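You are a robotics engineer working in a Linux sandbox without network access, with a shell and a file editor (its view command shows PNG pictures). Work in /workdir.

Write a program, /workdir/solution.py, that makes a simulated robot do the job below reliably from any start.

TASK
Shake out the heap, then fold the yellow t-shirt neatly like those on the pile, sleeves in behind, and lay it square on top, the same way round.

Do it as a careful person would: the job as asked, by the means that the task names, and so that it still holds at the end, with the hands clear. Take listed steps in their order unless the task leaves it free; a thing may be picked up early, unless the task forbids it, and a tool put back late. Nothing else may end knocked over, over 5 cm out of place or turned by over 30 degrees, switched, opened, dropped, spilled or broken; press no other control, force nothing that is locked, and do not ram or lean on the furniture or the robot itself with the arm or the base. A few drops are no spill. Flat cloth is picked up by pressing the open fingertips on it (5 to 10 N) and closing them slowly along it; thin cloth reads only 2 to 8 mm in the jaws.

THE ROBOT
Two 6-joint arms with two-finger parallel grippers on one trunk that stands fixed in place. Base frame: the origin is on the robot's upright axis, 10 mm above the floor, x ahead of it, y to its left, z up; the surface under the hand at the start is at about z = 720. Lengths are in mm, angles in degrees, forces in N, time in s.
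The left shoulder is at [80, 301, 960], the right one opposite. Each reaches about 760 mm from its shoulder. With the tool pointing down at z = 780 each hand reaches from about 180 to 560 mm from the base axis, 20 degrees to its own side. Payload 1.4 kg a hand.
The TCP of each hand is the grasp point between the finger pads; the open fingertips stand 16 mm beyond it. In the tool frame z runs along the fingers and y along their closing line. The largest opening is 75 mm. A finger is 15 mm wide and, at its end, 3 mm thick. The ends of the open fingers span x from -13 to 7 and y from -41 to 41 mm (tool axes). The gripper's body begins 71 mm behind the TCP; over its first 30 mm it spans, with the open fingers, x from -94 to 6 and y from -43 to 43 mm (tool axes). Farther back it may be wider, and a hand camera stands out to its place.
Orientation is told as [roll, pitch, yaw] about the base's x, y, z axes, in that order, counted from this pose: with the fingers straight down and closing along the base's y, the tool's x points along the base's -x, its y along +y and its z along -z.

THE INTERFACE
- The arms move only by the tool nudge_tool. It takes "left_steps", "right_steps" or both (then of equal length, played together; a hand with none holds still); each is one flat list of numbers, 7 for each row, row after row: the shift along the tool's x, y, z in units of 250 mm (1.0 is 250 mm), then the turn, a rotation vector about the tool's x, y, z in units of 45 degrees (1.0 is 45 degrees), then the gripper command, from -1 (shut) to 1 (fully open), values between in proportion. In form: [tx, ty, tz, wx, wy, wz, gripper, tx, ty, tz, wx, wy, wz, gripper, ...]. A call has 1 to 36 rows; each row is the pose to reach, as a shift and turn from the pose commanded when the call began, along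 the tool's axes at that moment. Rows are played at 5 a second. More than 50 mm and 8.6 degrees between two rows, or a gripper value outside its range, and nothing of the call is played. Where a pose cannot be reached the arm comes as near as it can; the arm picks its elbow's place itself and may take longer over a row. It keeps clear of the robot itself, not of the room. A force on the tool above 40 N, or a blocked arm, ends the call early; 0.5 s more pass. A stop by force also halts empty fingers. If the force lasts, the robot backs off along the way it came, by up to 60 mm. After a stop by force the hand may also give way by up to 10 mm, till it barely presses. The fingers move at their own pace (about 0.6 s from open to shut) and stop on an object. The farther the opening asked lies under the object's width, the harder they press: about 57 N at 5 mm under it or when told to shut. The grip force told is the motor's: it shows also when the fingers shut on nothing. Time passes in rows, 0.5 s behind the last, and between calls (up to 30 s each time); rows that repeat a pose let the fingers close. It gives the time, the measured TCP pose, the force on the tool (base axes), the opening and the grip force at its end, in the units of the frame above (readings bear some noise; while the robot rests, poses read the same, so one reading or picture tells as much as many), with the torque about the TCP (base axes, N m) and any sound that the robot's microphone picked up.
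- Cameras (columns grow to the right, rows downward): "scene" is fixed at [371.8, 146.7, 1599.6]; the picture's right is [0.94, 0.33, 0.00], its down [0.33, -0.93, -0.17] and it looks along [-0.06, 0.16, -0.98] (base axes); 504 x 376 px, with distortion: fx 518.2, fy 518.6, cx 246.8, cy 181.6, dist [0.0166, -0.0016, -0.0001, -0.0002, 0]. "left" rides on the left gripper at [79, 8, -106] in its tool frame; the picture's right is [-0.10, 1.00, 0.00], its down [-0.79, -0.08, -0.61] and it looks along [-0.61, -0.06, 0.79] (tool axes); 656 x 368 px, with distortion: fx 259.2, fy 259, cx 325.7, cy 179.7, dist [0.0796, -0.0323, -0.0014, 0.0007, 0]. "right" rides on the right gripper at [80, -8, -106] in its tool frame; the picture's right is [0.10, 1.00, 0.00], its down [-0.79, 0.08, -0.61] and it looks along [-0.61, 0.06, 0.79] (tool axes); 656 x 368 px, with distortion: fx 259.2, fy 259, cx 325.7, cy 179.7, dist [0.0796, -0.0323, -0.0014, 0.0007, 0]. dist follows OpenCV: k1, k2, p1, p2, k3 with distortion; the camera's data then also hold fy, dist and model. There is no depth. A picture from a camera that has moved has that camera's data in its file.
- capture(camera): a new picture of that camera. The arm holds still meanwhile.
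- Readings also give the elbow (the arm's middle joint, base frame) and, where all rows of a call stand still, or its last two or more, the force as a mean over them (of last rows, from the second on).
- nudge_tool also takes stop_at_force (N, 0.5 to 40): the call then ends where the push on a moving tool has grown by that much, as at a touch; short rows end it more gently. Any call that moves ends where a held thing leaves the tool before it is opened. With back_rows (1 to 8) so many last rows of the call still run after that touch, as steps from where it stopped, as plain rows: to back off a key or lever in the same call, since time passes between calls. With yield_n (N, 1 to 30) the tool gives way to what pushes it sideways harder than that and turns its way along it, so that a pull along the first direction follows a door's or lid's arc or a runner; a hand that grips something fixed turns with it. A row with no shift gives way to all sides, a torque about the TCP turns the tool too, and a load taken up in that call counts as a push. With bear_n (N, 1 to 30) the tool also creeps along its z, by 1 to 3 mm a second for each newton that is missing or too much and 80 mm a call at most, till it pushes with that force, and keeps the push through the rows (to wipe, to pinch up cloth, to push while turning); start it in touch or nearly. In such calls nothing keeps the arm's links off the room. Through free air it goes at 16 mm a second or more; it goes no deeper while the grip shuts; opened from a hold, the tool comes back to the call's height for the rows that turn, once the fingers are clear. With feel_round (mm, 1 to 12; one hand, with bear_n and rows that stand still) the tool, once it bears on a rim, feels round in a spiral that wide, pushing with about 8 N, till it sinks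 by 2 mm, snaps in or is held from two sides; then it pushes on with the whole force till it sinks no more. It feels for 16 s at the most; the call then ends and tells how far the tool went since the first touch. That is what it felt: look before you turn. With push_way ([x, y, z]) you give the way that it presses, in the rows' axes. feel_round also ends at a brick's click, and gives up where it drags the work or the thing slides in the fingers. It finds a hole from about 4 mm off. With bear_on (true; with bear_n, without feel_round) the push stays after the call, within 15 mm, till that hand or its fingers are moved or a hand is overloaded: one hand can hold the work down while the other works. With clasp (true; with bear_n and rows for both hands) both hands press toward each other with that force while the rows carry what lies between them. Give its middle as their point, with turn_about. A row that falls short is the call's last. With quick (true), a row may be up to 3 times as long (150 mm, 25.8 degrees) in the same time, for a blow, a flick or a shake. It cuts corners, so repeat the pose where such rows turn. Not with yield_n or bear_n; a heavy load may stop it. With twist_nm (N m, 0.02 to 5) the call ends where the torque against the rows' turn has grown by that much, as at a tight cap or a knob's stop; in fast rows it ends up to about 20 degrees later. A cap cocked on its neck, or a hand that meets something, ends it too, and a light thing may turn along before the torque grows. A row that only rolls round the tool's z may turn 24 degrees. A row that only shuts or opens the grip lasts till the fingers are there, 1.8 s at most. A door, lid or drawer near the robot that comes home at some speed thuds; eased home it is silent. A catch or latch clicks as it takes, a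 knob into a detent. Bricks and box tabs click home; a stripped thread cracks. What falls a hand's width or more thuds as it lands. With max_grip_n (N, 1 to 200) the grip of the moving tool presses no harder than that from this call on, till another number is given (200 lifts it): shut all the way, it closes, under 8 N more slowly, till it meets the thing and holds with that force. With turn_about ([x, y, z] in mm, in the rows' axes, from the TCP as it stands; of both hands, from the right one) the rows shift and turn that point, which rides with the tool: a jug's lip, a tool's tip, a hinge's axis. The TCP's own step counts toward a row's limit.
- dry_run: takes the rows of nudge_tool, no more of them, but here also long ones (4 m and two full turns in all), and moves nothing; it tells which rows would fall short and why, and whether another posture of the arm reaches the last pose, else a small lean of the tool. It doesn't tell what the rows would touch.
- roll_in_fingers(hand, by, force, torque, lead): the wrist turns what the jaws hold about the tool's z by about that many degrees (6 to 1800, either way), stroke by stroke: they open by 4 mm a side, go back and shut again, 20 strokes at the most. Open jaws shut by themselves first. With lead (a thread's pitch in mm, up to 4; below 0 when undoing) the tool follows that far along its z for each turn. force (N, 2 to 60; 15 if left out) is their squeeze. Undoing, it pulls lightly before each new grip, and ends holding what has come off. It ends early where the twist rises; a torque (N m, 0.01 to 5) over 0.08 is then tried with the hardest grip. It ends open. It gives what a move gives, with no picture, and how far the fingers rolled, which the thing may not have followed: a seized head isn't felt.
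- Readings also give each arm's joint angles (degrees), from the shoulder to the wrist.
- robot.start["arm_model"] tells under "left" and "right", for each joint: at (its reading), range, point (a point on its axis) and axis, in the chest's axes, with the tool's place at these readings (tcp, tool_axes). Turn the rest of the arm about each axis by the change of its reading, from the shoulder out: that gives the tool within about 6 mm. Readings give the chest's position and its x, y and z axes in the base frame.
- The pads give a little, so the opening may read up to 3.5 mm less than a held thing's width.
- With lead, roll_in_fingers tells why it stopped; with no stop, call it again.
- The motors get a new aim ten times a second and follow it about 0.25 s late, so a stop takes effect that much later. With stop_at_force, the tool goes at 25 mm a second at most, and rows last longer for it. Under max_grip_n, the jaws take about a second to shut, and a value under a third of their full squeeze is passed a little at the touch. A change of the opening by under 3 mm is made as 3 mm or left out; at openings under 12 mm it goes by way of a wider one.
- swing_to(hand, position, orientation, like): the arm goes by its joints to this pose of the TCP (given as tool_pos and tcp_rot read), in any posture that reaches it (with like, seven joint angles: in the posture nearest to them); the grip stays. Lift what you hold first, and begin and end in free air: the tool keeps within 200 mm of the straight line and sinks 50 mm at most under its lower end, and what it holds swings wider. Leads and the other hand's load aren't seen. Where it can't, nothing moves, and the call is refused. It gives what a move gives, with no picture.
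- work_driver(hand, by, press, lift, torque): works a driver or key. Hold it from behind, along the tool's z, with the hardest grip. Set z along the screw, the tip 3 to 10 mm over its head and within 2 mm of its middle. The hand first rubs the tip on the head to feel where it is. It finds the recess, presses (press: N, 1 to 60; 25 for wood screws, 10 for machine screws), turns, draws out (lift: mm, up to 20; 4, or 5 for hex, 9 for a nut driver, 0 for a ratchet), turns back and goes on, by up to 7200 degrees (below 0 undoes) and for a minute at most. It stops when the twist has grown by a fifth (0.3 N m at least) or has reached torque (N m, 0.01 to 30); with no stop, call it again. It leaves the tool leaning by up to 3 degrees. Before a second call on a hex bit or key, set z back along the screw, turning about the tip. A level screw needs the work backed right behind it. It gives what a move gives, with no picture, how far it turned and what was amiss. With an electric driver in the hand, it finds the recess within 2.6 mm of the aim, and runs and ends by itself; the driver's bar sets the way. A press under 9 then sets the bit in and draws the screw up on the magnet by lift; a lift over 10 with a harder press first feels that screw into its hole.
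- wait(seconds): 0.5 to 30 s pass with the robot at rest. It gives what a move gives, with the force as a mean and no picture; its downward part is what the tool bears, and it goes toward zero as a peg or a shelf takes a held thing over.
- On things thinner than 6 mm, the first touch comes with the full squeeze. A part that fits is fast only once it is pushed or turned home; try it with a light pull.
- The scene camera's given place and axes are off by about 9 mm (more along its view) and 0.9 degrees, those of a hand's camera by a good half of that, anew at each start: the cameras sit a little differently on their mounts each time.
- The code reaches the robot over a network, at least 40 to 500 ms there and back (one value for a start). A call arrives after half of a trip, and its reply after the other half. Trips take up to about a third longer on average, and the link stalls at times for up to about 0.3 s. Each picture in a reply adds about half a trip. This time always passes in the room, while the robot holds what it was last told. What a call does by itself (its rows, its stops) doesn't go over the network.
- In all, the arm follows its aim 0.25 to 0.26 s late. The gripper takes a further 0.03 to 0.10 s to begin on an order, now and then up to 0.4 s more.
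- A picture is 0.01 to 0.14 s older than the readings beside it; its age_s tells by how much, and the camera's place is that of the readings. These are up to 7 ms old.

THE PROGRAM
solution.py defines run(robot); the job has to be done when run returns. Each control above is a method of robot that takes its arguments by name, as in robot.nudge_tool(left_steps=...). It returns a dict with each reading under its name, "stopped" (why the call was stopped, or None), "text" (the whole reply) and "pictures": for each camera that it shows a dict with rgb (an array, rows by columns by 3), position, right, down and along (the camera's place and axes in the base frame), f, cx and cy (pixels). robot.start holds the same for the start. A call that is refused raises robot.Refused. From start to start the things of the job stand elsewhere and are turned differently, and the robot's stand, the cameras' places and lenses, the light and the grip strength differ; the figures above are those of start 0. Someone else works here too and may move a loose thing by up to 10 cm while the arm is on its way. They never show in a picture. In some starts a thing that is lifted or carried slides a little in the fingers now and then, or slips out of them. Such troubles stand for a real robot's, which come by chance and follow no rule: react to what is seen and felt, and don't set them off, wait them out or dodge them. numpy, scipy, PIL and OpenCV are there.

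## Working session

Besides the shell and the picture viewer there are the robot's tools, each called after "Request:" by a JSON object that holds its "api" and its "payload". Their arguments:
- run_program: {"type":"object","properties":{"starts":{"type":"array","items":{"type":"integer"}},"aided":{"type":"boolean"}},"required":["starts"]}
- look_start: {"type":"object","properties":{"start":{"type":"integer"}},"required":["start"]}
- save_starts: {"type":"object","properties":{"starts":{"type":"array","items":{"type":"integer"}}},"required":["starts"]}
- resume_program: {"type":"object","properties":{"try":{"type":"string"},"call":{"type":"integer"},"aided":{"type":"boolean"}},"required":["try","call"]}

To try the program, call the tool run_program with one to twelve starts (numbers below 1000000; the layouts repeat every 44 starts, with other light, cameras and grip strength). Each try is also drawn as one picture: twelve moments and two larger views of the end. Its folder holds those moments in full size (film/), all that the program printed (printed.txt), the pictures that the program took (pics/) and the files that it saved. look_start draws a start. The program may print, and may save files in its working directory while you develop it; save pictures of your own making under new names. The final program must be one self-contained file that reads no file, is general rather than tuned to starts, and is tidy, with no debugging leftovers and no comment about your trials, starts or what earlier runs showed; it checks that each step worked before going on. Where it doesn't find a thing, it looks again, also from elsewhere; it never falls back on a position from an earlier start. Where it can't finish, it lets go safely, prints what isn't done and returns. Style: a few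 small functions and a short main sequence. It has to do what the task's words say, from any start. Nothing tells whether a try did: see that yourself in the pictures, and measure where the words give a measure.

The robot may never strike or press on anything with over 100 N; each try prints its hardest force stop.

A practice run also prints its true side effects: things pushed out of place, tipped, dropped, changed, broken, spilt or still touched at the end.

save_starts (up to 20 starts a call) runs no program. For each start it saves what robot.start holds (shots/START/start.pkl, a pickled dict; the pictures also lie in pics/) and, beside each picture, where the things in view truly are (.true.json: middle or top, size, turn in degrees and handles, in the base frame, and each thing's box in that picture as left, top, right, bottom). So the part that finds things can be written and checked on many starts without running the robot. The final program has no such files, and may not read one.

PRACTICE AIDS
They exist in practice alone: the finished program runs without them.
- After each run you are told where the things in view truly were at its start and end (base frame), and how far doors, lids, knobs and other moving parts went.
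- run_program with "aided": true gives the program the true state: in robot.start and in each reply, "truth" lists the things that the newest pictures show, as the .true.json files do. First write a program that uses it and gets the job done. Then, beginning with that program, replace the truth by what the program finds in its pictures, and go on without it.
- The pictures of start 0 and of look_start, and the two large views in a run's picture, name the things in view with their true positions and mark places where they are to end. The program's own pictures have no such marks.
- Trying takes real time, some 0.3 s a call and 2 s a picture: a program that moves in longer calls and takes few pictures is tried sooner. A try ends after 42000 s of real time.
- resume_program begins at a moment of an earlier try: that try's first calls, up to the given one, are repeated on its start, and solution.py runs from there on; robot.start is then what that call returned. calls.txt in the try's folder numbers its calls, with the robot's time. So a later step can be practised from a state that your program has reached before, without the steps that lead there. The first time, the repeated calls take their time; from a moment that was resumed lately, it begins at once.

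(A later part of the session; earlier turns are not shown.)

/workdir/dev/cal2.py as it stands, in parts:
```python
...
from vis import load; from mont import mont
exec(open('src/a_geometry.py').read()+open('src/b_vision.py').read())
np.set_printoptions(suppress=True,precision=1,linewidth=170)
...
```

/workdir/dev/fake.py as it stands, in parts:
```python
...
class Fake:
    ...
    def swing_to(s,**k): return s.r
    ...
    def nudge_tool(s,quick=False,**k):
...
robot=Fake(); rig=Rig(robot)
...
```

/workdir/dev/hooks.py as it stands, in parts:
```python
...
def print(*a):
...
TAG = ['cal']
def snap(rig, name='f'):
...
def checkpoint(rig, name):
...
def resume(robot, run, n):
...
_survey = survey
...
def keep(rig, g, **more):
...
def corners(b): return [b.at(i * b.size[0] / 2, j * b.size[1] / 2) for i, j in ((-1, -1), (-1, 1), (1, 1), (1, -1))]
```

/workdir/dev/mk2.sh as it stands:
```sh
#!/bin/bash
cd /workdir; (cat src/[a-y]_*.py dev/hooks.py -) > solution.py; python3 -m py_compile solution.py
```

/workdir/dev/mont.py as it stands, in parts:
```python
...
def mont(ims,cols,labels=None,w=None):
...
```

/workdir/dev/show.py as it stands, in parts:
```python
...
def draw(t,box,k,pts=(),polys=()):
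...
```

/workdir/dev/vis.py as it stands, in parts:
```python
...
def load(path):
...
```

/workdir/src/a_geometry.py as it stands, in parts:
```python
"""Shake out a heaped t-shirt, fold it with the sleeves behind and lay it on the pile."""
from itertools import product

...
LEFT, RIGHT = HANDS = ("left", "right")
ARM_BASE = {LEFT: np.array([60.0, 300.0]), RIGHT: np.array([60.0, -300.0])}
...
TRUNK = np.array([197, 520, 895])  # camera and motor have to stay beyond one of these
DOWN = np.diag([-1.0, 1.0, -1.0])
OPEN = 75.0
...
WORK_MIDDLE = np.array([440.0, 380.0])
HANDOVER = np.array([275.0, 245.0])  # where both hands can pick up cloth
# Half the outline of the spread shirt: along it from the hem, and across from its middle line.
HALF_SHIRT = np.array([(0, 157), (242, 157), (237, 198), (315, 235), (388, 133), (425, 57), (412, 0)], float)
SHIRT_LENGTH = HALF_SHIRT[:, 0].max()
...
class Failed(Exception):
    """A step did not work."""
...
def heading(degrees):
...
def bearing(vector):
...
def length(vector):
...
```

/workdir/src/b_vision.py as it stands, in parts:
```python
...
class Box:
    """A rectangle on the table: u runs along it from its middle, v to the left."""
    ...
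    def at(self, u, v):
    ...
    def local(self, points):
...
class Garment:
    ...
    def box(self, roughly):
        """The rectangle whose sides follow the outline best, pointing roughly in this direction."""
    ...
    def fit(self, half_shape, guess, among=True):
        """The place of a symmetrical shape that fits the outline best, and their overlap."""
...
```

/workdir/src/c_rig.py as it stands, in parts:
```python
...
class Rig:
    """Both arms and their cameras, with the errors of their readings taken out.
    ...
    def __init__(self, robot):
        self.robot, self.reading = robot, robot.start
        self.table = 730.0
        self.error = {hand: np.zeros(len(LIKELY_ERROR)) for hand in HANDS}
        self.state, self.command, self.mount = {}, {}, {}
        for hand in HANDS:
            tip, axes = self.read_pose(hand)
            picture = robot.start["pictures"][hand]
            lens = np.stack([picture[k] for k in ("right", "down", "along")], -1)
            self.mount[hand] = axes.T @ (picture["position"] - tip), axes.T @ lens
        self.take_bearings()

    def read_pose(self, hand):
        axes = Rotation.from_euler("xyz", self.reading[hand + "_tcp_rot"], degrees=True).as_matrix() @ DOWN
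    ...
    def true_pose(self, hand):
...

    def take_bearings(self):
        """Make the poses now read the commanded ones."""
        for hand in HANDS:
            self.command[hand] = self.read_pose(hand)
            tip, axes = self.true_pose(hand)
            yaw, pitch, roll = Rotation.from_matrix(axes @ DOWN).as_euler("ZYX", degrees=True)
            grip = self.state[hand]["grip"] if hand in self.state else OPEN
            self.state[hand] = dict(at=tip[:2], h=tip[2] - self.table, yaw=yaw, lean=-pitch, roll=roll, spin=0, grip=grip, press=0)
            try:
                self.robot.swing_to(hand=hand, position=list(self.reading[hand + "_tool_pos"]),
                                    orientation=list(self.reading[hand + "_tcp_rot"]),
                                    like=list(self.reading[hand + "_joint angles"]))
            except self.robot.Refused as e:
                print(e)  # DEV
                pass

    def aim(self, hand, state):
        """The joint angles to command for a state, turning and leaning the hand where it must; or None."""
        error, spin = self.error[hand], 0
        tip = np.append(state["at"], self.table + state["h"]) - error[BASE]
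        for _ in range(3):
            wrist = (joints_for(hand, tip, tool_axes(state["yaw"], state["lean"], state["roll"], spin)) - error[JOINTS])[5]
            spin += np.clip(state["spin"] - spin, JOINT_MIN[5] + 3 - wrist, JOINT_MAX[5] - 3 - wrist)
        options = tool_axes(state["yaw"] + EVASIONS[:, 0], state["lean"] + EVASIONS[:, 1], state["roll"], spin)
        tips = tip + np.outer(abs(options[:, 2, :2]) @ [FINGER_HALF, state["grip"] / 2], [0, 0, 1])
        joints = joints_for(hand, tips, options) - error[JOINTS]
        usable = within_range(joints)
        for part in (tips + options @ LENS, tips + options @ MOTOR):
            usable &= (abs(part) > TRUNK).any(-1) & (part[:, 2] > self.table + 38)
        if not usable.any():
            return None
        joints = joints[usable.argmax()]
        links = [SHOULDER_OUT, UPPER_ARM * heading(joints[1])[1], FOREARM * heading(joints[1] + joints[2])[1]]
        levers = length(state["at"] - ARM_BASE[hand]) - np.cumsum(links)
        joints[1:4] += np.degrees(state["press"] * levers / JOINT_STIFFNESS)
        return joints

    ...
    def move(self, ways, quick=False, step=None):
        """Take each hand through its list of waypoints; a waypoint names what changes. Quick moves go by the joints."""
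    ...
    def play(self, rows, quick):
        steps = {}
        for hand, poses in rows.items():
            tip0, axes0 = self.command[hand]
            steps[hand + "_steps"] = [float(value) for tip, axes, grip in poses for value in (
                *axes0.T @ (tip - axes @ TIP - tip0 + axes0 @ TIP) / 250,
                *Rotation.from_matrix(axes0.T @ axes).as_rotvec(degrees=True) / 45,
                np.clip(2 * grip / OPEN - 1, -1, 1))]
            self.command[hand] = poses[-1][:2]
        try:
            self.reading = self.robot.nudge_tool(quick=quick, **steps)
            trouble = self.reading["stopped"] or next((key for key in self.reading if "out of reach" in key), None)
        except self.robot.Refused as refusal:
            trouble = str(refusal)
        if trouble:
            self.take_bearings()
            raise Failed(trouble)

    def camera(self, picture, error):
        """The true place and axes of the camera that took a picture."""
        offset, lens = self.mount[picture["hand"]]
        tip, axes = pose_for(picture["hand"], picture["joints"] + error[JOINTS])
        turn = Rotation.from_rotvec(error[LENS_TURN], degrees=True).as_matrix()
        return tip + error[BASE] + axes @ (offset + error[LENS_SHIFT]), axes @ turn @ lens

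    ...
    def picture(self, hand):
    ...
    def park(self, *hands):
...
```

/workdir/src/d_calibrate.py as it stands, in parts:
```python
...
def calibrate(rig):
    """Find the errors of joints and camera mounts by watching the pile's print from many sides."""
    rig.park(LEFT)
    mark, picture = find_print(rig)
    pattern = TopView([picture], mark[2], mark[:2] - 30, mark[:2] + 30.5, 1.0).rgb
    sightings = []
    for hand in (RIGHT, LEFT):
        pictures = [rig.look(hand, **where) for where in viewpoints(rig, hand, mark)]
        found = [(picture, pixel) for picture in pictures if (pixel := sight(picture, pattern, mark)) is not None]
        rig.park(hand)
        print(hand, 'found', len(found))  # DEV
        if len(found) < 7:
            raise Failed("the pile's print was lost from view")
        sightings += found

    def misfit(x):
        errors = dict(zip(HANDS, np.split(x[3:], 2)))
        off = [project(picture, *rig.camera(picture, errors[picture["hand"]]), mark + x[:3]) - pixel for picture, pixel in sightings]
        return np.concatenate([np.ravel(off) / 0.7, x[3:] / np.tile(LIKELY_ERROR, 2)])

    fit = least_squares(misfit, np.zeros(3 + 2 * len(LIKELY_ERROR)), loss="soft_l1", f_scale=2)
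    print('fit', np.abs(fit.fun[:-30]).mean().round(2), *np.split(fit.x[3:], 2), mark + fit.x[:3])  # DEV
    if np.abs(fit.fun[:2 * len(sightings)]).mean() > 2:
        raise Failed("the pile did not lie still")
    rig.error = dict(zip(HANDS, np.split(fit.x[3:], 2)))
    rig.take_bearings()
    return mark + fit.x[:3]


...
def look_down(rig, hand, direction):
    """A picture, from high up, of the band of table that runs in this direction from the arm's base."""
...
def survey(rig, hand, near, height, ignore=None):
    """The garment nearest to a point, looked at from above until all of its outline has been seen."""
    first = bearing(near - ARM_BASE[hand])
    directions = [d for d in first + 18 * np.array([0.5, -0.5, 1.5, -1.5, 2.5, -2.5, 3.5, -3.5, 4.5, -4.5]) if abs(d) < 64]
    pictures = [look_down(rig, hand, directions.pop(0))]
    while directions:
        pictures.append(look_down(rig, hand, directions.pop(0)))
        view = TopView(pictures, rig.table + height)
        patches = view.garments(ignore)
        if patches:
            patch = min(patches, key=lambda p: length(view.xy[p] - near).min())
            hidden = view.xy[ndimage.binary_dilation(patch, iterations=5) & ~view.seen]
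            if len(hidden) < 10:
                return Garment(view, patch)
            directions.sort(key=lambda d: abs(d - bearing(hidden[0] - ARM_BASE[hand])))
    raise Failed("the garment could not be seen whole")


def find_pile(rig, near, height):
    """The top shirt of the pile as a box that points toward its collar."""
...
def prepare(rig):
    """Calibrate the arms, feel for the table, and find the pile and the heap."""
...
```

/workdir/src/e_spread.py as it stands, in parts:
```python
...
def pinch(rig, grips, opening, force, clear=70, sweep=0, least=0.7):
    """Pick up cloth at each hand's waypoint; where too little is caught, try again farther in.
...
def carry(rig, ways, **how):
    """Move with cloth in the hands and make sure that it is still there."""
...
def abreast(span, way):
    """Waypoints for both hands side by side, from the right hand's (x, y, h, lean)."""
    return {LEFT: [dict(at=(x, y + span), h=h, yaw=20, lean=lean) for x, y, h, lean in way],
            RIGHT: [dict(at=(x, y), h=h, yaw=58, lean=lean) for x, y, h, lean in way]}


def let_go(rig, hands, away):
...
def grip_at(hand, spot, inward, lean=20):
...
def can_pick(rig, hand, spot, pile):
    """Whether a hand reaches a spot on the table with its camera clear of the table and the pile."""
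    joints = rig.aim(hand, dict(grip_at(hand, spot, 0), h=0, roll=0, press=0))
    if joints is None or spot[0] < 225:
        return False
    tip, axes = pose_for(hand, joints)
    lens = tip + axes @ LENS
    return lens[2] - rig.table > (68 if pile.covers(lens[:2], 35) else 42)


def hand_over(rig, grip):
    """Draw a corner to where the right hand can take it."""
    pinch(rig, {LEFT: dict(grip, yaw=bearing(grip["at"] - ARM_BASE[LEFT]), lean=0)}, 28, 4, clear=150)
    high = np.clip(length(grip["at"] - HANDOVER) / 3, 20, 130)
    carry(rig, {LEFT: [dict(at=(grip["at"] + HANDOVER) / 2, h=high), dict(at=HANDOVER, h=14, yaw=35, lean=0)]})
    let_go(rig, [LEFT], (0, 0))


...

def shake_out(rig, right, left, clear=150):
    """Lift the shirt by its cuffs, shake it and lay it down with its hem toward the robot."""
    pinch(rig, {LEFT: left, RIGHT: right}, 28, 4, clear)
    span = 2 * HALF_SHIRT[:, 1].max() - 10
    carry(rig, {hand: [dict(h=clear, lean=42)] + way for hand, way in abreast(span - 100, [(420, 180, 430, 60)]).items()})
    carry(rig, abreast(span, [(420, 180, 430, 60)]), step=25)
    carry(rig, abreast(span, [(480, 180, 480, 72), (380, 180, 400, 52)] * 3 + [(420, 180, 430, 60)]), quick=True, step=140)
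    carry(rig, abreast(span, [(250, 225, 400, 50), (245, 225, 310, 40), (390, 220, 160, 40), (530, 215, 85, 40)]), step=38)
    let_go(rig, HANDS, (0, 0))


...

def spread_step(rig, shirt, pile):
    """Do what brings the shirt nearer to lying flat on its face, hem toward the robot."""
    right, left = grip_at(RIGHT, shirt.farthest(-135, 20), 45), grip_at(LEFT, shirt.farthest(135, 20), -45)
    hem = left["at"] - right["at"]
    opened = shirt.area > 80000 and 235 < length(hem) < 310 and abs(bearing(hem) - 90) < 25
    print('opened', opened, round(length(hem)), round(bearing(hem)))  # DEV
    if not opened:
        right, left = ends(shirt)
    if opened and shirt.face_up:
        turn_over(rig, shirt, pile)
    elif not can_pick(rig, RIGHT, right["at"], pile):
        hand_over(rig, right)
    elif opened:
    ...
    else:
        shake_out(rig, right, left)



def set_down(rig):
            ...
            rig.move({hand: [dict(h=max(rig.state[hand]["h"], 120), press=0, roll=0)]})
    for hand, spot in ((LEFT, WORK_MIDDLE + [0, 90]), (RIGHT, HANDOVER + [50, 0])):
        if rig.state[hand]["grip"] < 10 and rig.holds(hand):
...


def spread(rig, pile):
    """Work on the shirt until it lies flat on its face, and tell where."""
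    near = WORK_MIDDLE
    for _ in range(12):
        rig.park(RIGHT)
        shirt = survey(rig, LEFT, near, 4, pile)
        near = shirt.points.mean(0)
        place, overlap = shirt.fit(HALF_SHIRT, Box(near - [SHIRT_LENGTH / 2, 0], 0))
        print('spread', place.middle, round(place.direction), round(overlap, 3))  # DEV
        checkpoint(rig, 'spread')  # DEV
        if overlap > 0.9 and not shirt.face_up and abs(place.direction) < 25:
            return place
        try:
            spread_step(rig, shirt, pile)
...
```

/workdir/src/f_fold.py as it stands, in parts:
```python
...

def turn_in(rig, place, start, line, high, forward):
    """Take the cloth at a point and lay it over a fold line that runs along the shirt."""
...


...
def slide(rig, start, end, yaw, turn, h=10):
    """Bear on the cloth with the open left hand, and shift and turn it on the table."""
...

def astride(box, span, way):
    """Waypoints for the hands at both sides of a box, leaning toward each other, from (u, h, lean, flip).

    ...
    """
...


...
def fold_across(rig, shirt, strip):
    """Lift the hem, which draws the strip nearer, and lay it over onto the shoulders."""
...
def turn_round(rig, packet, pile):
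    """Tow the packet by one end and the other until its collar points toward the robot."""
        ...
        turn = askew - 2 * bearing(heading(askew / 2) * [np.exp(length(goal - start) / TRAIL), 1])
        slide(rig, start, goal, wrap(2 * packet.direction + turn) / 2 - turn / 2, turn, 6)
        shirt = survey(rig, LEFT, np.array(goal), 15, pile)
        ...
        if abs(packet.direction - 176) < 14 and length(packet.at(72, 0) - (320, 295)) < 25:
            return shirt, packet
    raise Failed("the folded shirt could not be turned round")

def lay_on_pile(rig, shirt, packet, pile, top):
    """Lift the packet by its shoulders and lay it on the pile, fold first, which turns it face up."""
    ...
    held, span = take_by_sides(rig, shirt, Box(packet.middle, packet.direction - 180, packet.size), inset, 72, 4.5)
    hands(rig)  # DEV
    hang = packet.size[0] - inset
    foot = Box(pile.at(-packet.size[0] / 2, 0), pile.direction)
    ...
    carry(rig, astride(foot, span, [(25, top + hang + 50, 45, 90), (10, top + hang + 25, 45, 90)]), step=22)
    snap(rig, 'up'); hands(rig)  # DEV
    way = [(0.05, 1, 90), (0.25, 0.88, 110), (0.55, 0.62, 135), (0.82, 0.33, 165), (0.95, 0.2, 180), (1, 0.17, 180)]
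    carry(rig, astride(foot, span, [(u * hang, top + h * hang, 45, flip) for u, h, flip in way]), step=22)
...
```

View /workdir/view/a.png

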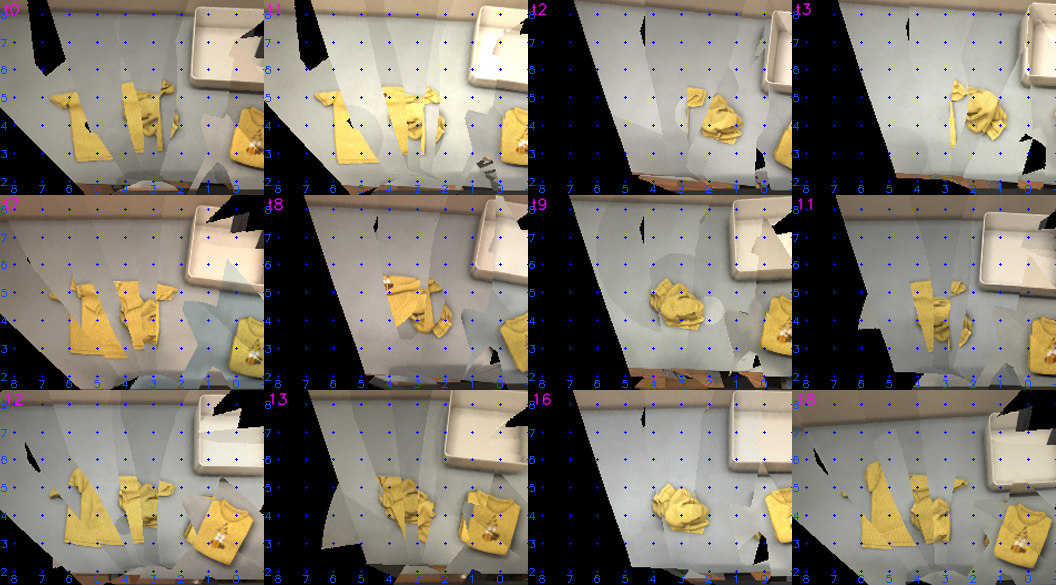

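```bash
cd /workdir; grep -h -E "out of reach|afresh|stopped in" runs/035_*/log.txt runs/045*/log.txt | sed -E 's/^\[[^]]*\]//' | cut -c1-330 | awk 'NR<=12'; grep -h "opened" runs/035_*/log.txt | tr '\n' ';'
```

```text
 L [551 185  85] l20 e[-1  3 37] g27.7 R [236 232  80] l32 e[  2 -18  30] g28.0  right hand out of reach, approached as far as the arm can: row 8 (row 8: the arm would meet the other arm; short by 12.0 mm and 1.0 degrees)
starting afresh: right hand out of reach, approached as far as the arm can
starting afresh: the cloth was not caught
 L [551 180  18] l2 e[ 1 -2  7] g27.7 stopped in row 5 (left hand): the force on the tool passed its limit at 40 N (the readings are from after the stop); the commanded pose is now the measured one
starting afresh: stopped in row 5 (left hand): the force on the tool passed its limit at 40 N (the readings are from after the stop); the commanded pose is now the measured one
 L [233 535  55] l20 e[-1 -1  7] g27.7 R [359 232  40] l30 e[  1  -4 -10] g27.7  left hand out of reach, approached as far as the arm can: row 9 (row 9: the arm would meet the robot's body; short by 9.0 mm and 0.0 degrees)
starting afresh: left hand out of reach, approached as far as the arm can
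 L [234 535  56] l20 e[ 0 -1  8] g27.7 R [356 229  37] l29 e[ -2  -5 -13] g28.3  left hand out of reach, approached as far as the arm can: row 9 (row 9: the arm would meet the robot's body; short by 7.0 mm and 0.0 degrees)
starting afresh: left hand out of reach, approached as far as the arm can
 L [231 534  54] l19 e[-3 -2  6] g27.7 R [360 233  43] l31 e[ 2 -1 -7] g28.3  left hand out of reach, approached as far as the arm can: row 9 (row 9: the arm would meet the robot's body; short by 9.0 mm and 0.0 degrees)
starting afresh: left hand out of reach, approached as far as the arm can
 L [238 538  57] l20 e[4 2 9] g27.7 R [357 233  43] l30 e[-1 -1 -7] g28.3  left hand out of reach, approached as far as the arm can: row 9 (row 9: the arm would meet the robot's body; short by 7.0 mm and 0.0 degrees)
opened False 58 76;opened True 279 95;opened True 262 92;opened False 256 89;opened False 258 89;opened False 258 89;opened False 267 86;opened False 263 85;opened False 269 86;opened False 263 85;opened False 269 86;opened False 269 86;opened False 71 72;opened True 276 93;opened True 288 90;opened True 287 94;opened True 268 89;opened True 289 84;opened True 282 88;opened False 306 88;opened False 308 84;opened False 426 88;opened False 192 81;opened False 404 85;opened False 79 69;opened True 275 94;opened True 282 88;opened False 89 80;opened True 279 85;opened False 85 81;opened False 205 51;opened True 280 88;opened False 87 83;opened True 282 88;opened True 274 89;opened True 256 91;opened True 258 88;opened True 242 88;opened False 226 88;opened True 291 106;opened False 374 99;opened True 295 113;opened False 86 85;opened True 286 91;opened False 87 74;opened True 278 88;opened False 64 83;opened True 274 97;opened True 270 90;opened False 252 90;opened False 252 91;opened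 False 252 90;opened False 252 90;opened False 252 90;opened False 252 90;opened False 252 90;opened False 252 90;opened False 252 90;opened False 89 80;opened True 274 89;opened False 61 73;opened True 275 98;opened True 282 84;opened False 389 61;opened True 278 78;opened True 290 83;opened True 282 71;opened True 284 71;opened True 283 71;opened True 283 71;opened True 283 71;opened True 283 71;opened False 85 81;opened True 278 87;
```

```bash
cd /workdir; cat > /tmp/m.py <<'E'
import sys,glob,pickle,cv2; sys.path.insert(0,'/workdir/dev')
from show import draw; from mont import mont
ims=[];lab=[]
for n in (11,0,1,3,8,16):
    fs=[f for f in sorted(glob.glob(f'runs/035_start{n}/*.top')) if 'cal' not in f][:7]
    for f in fs+[fs[-1]]*(7-len(fs)): ims.append(draw(pickle.load(open(f,'rb')),(180,720,60,700),3.4)); lab.append(f'{n} '+f.split('/')[-1][:3])
cv2.imwrite('view/a.png',mont(ims,7,lab))
E
python3 /tmp/m.py
```

```text
(no output)
```

View /workdir/view/a.png

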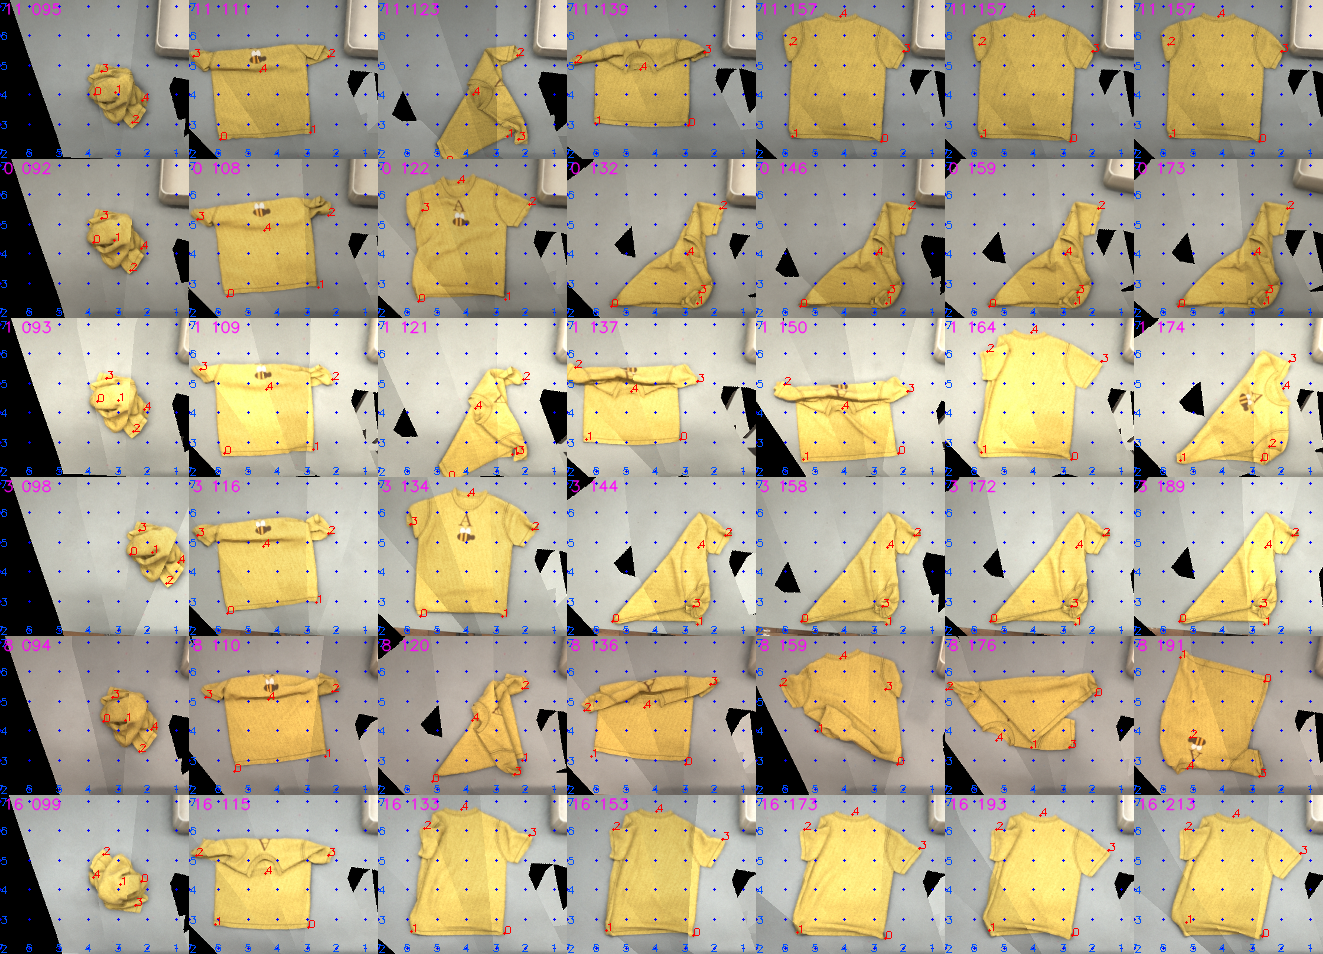

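```bash
cd /workdir; for r in 043 044; do sed -n '/^def main/,$p' runs/${r}_start7/solution.py | cut -c1-200; grep -E "^\[[0-9]+\.|survey" runs/${r}_start7/log.txt | cut -c1-150; done
```

```text
def main(robot):
    rig = resume(robot, '037_start7', 168); pile = Box(*rig.pb); TAG[0]='sd'
    slide(rig,np.array([462,413.]),np.array([470,300.]),-90,0,h=7)
    b = survey(rig, LEFT, np.array([400,330]), 8, pile).box(0); print(b.middle, b.direction, b.size)
    checkpoint(rig, 'slid')
    fold_across(rig, b); rig.park(RIGHT)
    b = survey(rig, LEFT, np.array([400,330]), 15, pile).box(0); print(b.middle, b.direction, b.size)
    checkpoint(rig, 'packet')
[174] survey sd area 72420 print 0.000 ([[285, 378], [289, 421], [562, 302], [572, 320], [674, 298]], 0.49, 44)
[460.3 331.5] -13.729982945622767 [410.2 175.7]
def main(robot):
    rig = resume(robot, '043_start7', 174); pile = Box(*rig.pb); TAG[0]='sd'
    slide(rig,np.array([315,388.]),np.array([292,305.]),-20,20,h=5)
    b = survey(rig, LEFT, np.array([400,330]), 8, pile).box(0); print(b.middle, b.direction, b.size)
    checkpoint(rig, 'slid')
    fold_across(rig, b); rig.park(RIGHT)
    b = survey(rig, LEFT, np.array([400,330]), 15, pile).box(0); print(b.middle, b.direction, b.size)
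    checkpoint(rig, 'packet')
[180] survey sd area 73252 print 0.000 ([[267, 291], [258, 333], [558, 300], [566, 320], [670, 312]], 0.49, 43)
[448.9 303.5] 1.4796446864998702 [418.  173.1]
[192] survey sd area 42432 print 0.000 ([[485, 256], [487, 366], [394, 277], [393, 308], [499, 297]], 0.29, 67)
[385.  304.1] -0.5897444876381278 [206.1 206.5]
```

```bash
cd /workdir; python3 - <<'E'
s=open('src/c_rig.py').read()
old=s[s.index("        try:\n            self.reading = self.robot.nudge_tool"):s.index("    def camera(")]
new='''        try:
            self.reading = self.robot.nudge_tool(quick=quick, **steps)
            trouble = self.reading["stopped"] or next((key for key in self.reading if "out of reach" in key), None)
        except self.robot.Refused as refusal:
            trouble = str(refusal)
        if trouble:
            short = max(length(self.read_pose(hand)[0] - self.command[hand][0]) for hand in rows)
            self.take_bearings()
            if self.reading.get("stopped") or short > 20:
                self.read_state()
                raise Failed(trouble)

'''
s=s.replace(old,new)
old=s[s.index("    def take_bearings("):s.index("    def aim(")]
new='''    def read_state(self):
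        for hand in HANDS:
            tip, axes = self.true_pose(hand)
            yaw, pitch, roll = Rotation.from_matrix(axes @ DOWN).as_euler("ZYX", degrees=True)
            self.state[hand] = dict(at=tip[:2], h=tip[2] - self.table, yaw=yaw, lean=-pitch, roll=roll, spin=0,
                                    grip=self.state[hand]["grip"], press=0)

    def take_bearings(self):
        """Make the poses now read the commanded ones."""
        for hand in HANDS:
            self.command[hand] = self.read_pose(hand)
            with suppress(self.robot.Refused):
                self.robot.swing_to(hand=hand, position=list(self.reading[hand + "_tool_pos"]),
                                    orientation=list(self.reading[hand + "_tcp_rot"]),
                                    like=list(self.reading[hand + "_joint angles"]))

'''
s=s.replace(old,new)
s=s.replace("self.state, self.command, self.mount = {}, {}, {}","self.state, self.command, self.mount = {hand: dict(grip=OPEN) for hand in HANDS}, {}, {}")
s=s.replace("axes.T @ lens\n        self.take_bearings()\n","axes.T @ lens\n        self.take_bearings()\n        self.read_state()\n")
open('src/c_rig.py','w').write(s)
s=open('src/a_geometry.py').read()
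s=s.replace("from itertools","from contextlib import suppress\nfrom itertools").replace("HANDOVER = np.array([275.0, 245.0])","HANDOVER = np.array([345.0, 205.0])")
open('src/a_geometry.py','w').write(s)
s=open('src/d_calibrate.py').read()
s=s.replace("rig.take_bearings()","rig.read_state()").replace("iterations=5) & ~view.seen]","iterations=5) & ~view.seen & (view.xy[..., 0] > TRUNK[0])]")
open('src/d_calibrate.py','w').write(s)

s=open('src/e_spread.py').read()
s=s.replace("h=h, yaw=58, lean=lean)","h=h, yaw=bearing((x, y) - ARM_BASE[RIGHT]), lean=lean)")
s=s.replace("dict(grip_at(hand, spot, 0), h=0, roll=0, press=0)","dict(grip_at(hand, spot, 0), h=0, roll=0, spin=0, grip=0, press=0)")
s=s.replace("dict(at=HANDOVER, h=14, yaw=35, lean=0)","dict(at=HANDOVER, h=14, yaw=0, lean=0)")
old=s[s.index("def shake_out("):s.index("def spread_step(")]
new='''def shake_out(rig):
    """Lift the shirt by its cuffs, shake it and lay it down with its hem toward the robot."""
    span = 2 * HALF_SHIRT[:, 1].max() - 10
    carry(rig, {hand: [dict(h=150, lean=42)] + way for hand, way in abreast(span - 100, [(420, 180, 430, 60)]).items()})
    carry(rig, abreast(span, [(420, 180, 430, 60)]), step=25)
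    carry(rig, abreast(span, [(480, 180, 480, 72), (380, 180, 400, 52)] * 3 + [(420, 180, 430, 60)]), quick=True, step=140)
    carry(rig, abreast(span, [(250, 220, 400, 50), (245, 220, 310, 40), (390, 220, 160, 40), (535, 220, 110, 40),
                              (490, 222, 50, 36)]), step=38)
    let_go(rig, HANDS, (0, 0))


def turn_over(rig, shirt, pile):
    """Shake the shirt out again with each cuff in the other hand."""
    hand_over(rig, grip_at(LEFT, shirt.farthest(70, 12), -110))
    shirt = survey(rig, LEFT, HANDOVER + [80, 80], 4, pile)
    far = shirt.farthest(-60, 12, shirt.points[:, 0] > HANDOVER[0] + 80)
    near = shirt.farthest(-110, 12, length(shirt.points - HANDOVER) < 65)
    pinch(rig, {LEFT: dict(at=far, inward=110, yaw=-65, lean=25)}, 28, 4, 150)
    carry(rig, {LEFT: [dict(at=far + [0, 30], h=60), dict(at=far + [10, 210], h=110, yaw=10)]})
    pinch(rig, {RIGHT: grip_at(RIGHT, near, 70)}, 28, 4, 150)
    shake_out(rig)


def fling(rig, right, left):
    """Take the shirt by the corners of its hem and fling it out flat."""
    pinch(rig, {LEFT: left, RIGHT: right}, 36, 4.5)
    span = length(rig.state[LEFT]["at"] - rig.state[RIGHT]["at"]) + 5
    carry(rig, abreast(span, [(370, 266, 250, 50), (260, 266, 490, 75)]))
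    carry(rig, abreast(span, [(x, 266, h, lean) for x, h, lean in (
        (388, 480, 80), (513, 485, 85), (515, 490, 85), (510, 361, 75), (478, 233, 60), (432, 123, 45), (365, 54, 35),
        (300, 20, 30), (278, 10, 28))]), quick=True, step=145)
    let_go(rig, HANDS, (-20, 0))


'''
s=s.replace(old,new)
s=s.replace("        shake_out(rig, right, left)\n\n","        pinch(rig, {LEFT: left, RIGHT: right}, 28, 4, 150)\n        shake_out(rig)\n")
s=s.replace("if overlap > 0.9 and","if overlap > 0.87 and").replace("            return place\n","            return shirt\n").replace("flat on its face, and tell where.","flat on its face.")
s=s.replace("HANDOVER + [50, 0]","HANDOVER + [0, 50]").replace("for _ in range(12):\n        rig.park(RIGHT)","for _ in range(7):\n        rig.park(RIGHT)")
s=s.replace("shirt.fit(HALF_SHIRT, Box(near - [SHIRT_LENGTH / 2, 0], 0))","shirt.as_spread()")
open('src/e_spread.py','w').write(s)
s=open('src/b_vision.py').read()
s+='''
    def as_spread(self):
        """Where the hem's middle is if the shirt lies spread, and how well that fits."""
        return self.fit(HALF_SHIRT, Box(self.points.mean(0) - [SHIRT_LENGTH / 2, 0], 0))
'''
open('src/b_vision.py','w').write(s)

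s=open('src/f_fold.py').read()
old=s[s.index("def turn_in("):s.index("def astride(")]
new='''def slide(rig, start, end, yaw, turn=0, h=6, opening=OPEN):
    """Bear on the cloth with the left hand, and shift and turn it on the table."""
    rig.move({LEFT: [dict(at=start, h=110, yaw=yaw, lean=0, roll=0, spin=0, grip=opening), dict(h=55)]}, quick=True)
    rig.move({LEFT: [dict(h=h + 12), dict(h=h, press=2, rows=3), dict(at=end, yaw=yaw + turn), {},
                     dict(h=h + 20, press=0, rows=2), dict(h=100)]}, step=25)


def turn_in(rig, place, start, end, high, low):
    """Take the edge of the cloth and lay it over sideways, in an arc so high and ending so low."""
    side = np.sign(place.local(start)[1])
    inward = -side * place.axes[1]
    roll = next((r for r in range(45, 0, -5) if length(end + inward * (45 + 182 * heading(r)[1]) - ARM_BASE[LEFT]) < 560), 0)
    print('turn in', place.local(start), place.local(end), roll)  # DEV
    pinch(rig, {LEFT: dict(at=start, inward=bearing(inward), yaw=place.direction, lean=0, roll=-8 * side)}, 44, 3, sweep=10)
    carry(rig, {LEFT: [dict(at=start + (end - start) * (1 - heading(t)[0]) / 2, h=8 + (low - 4) * t / 180 + high * heading(t)[1],
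                            roll=side * min(roll, t / 3)) for t in range(30, 181, 30)]}, step=30)
    rig.move({LEFT: [dict(at=end + 3 * inward, h=low, grip=16, rows=3), dict(at=end + 45 * inward, h=low + 10, rows=3), dict(h=100)]})


def fold_sides(rig, shirt, pile):
    """Draw the shirt clear by its left sleeve; then fold both sides and their sleeves onto its back."""
    cuff = shirt.farthest(65, 24)
    slide(rig, cuff, cuff + [-10, 80], bearing(cuff - ARM_BASE[LEFT]), h=1, opening=20)
    shirt = survey(rig, LEFT, WORK_MIDDLE, 4, pile)
    place, _ = shirt.as_spread()
    print('place', place.middle, place.direction, _)  # DEV
    checkpoint(rig, 'towed')  # DEV
    width = pile.size[1] - 8
    for side in (-1, 1):
        for first, last, u, v, high, low in ((50, 60, 55, 154, 48, 16), (230, 390, 305, 220, 75, 22)):
            along = place.local(shirt.points)[:, 0]
            start = shirt.farthest(place.direction + 90 * side, 17, (along > first) & (along < last))
            turn_in(rig, place, start, place.at(u, side * (width - min(v, abs(place.local(start)[1]) + 55))), high, low)
            shirt = survey(rig, LEFT, place.at(210, 0), 6, pile)
    return shirt


def draw_near(rig, shirt, pile):
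    """Slide the strip to where both hands reach its hem; bearing on it off its middle turns it as well."""
    goal = Box((490, 300), 0)
    for _ in range(6):
        strip = shirt.box(0)
        print('strip', strip.middle, round(strip.direction), strip.size)  # DEV
        shift, turn = strip.local(goal.middle), -strip.direction
        if (abs(shift) < [22, 14]).all() and abs(turn) < 5:
            return shirt, strip
        u = np.clip(SHIRT_LENGTH ** 2 / 12 * np.radians(turn) / shift[1], -130, 100) - 25
        slide(rig, strip.at(u, 0), goal.at(u, 0), strip.direction + 90, turn)
        shirt = survey(rig, LEFT, goal.middle, 8, pile)
    raise Failed("the shirt could not be drawn near")


'''
s=s.replace(old,new).replace("turn / 2, turn, 6)","turn / 2, turn)").replace("    hands(rig)  # DEV\n","").replace("    snap(rig, 'up'); hands(rig)  # DEV\n","    rig.picture(LEFT)  # DEV\n")
open('src/f_fold.py','w').write(s)
E
cat > dev/main.py <<'E'
def stage(rig, name, pile, top):
    rig.pb = (pile.middle, pile.direction, pile.size); rig.ph = top; checkpoint(rig, name); TAG[0] = name
def main(robot, at=None):
    order = ['spread', 'sides', 'near', 'across', 'round', 'lay']
    if at:
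        rig = resume(robot, *at[:2]); pile = Box(*rig.pb); top = rig.ph; order = order[order.index(at[2]):order.index(at[3]) + 1]
        if at[2] != 'spread': shirt = survey(rig, LEFT, np.array([420, 340]), 15 if at[2] in ('round', 'lay') else 6, pile); strip = shirt.box(0); packet = shirt.box(180)
    else:
        rig = Rig(robot); pile, top = prepare(rig); print('pile', pile.middle, pile.direction, pile.size, top)
    for name in order:
        stage(rig, name, pile, top)
        if name == 'spread': shirt = spread(rig, pile)
        if name == 'sides': shirt = fold_sides(rig, shirt, pile)
        if name == 'near': shirt, strip = draw_near(rig, shirt, pile)
        if name == 'across':
            fold_across(rig, shirt, strip); rig.park(RIGHT); shirt = survey(rig, LEFT, strip.at(-100, 0), 15, pile); b = shirt.box(0); print('packet', b.middle, round(b.direction), b.size)
        if name == 'round': shirt, packet = turn_round(rig, shirt.box(0), pile)
        if name == 'lay':
            rig.park(LEFT); TAG[0] = 'pile'; pile = find_pile(rig, pile.middle, top - 8); print('pile', pile.middle, pile.direction, pile.size); TAG[0] = 'lay'
            lay_on_pile(rig, shirt, packet, pile, top); rig.park(LEFT); stage(rig, 'end', pile, top)
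            g = keep(rig, _survey(rig, RIGHT, pile.middle, top + 22), polys=[corners(pile)]); b = g.box(pile.direction)
            print('END', pile.local(b.middle), round(b.direction - pile.direction), b.size - pile.size); rig.park(RIGHT)
E
python3 dev/fake.py <<'E'
hands=snap=checkpoint=lambda *a:0
robot.verbose=0
class G:
    def farthest(s,d,*a): return np.array({70:(500,690),-60:(490,205),-110:(340,190),65:(545,615)}[d],float)
    points=np.zeros((1,2))
survey=lambda *a:G()
rig.park(LEFT,RIGHT); pile=Box((319,-70),-13,(212,180))
pinch(rig,{LEFT:grip_at(LEFT,np.array([520,360]),0),RIGHT:grip_at(RIGHT,np.array([350,240]),0)},28,4,150); shake_out(rig); print('shaken')
rig.park(RIGHT); look_down(rig,LEFT,20); turn_over(rig,G(),pile); print('turned')
rig.park(RIGHT); look_down(rig,LEFT,20); fling(rig,grip_at(RIGHT,np.array([300,300]),45),dict(grip_at(LEFT,np.array([270,580]),45),yaw=20,lean=0)); print('flung')
rig.park(RIGHT); robot.verbose=1
slide(rig,np.array([560,625]),np.array([550,705]),33,h=1,opening=20)
p=Box((260,420),11)
for a,b,hi,lo in (((55,-140),(55,-18),48,16),((275,-206),(305,48),75,22),((55,140),(55,18),48,16),((275,206),(305,-48),75,22)): print(p.at(*a)); turn_in(rig,p,p.at(*a),p.at(*b),hi,lo)
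E
```

```text
shaken
turned
rows 17 gap 167@0 camh 30 camx 242 l [267. 579. 758.] lean -2..-0 r [296. 289. 759.] lean 31..37
flung
rows 5 gap 585@0 camh 133 camx 999 l [552. 620. 802.] lean 26..29
rows 16 gap 682@0 camh 53 camx 999 l [540. 698. 847.] lean 24..37
[340.7 293.1]
turn in [  55. -140.] [ 55. -18.] 45
rows 7 gap 480@5 camh 154 camx 265 l [340. 280. 794.] lean -0..37
rows 17 gap 481@0 camh 119 camx 261 l [338. 290. 758.] lean -1..-0
rows 11 gap 496@0 camh 106 camx 220 l [312. 423. 761.] lean -0..-0
rows 8 gap 651@7 camh 107 camx 212 l [304. 468. 847.] lean -0..-0
[569.3 270.3]
turn in [ 275. -206.] [305.  48.] 5
rows 6 gap 519@4 camh 156 camx 212 l [566. 257. 795.] lean -8..10
rows 17 gap 526@0 camh 101 camx 472 l [565. 267. 759.] lean 5..9
rows 14 gap 546@0 camh 127 camx 444 l [543. 525. 773.] lean 5..14
rows 8 gap 659@0 camh 123 camx 999 l [533. 569. 848.] lean 14..20
[287.3 567.9]
turn in [ 55. 140.] [55. 18.] 45
rows 5 gap 634@3 camh 169 camx 999 l [282. 579. 794.] lean -0..20
rows 17 gap 644@0 camh 116 camx 999 l [284. 570. 758.] lean -1..-0
rows 11 gap 522@9 camh 106 camx 225 l [310. 436. 761.] lean -0..-0
rows 8 gap 490@7 camh 107 camx 247 l [318. 392. 847.] lean -0..-0
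[490.6 674.7]
turn in [275. 206.] [305. -48.] 45
rows 6 gap 490@0 camh 125 camx 255 l [479. 683. 795.] lean -1..27
rows 17 gap 714@0 camh 69 camx 999 l [481. 674. 759.] lean 21..26
rows 15 gap 568@14 camh 101 camx 461 l [564. 420. 768.] lean 4..21
rows 8 gap 531@7 camh 102 camx 478 l [572. 376. 848.] lean 8..12
```

```bash
cd /workdir; sed -i 's/(250, 220, 400, 50), (245, 220, 310, 40), (390, 220, 160, 40)/(250, 205, 400, 50), (245, 205, 310, 40), (390, 210, 160, 40)/' src/e_spread.py; dev/mk2.sh < dev/main.py
```

```text
(no output)
```

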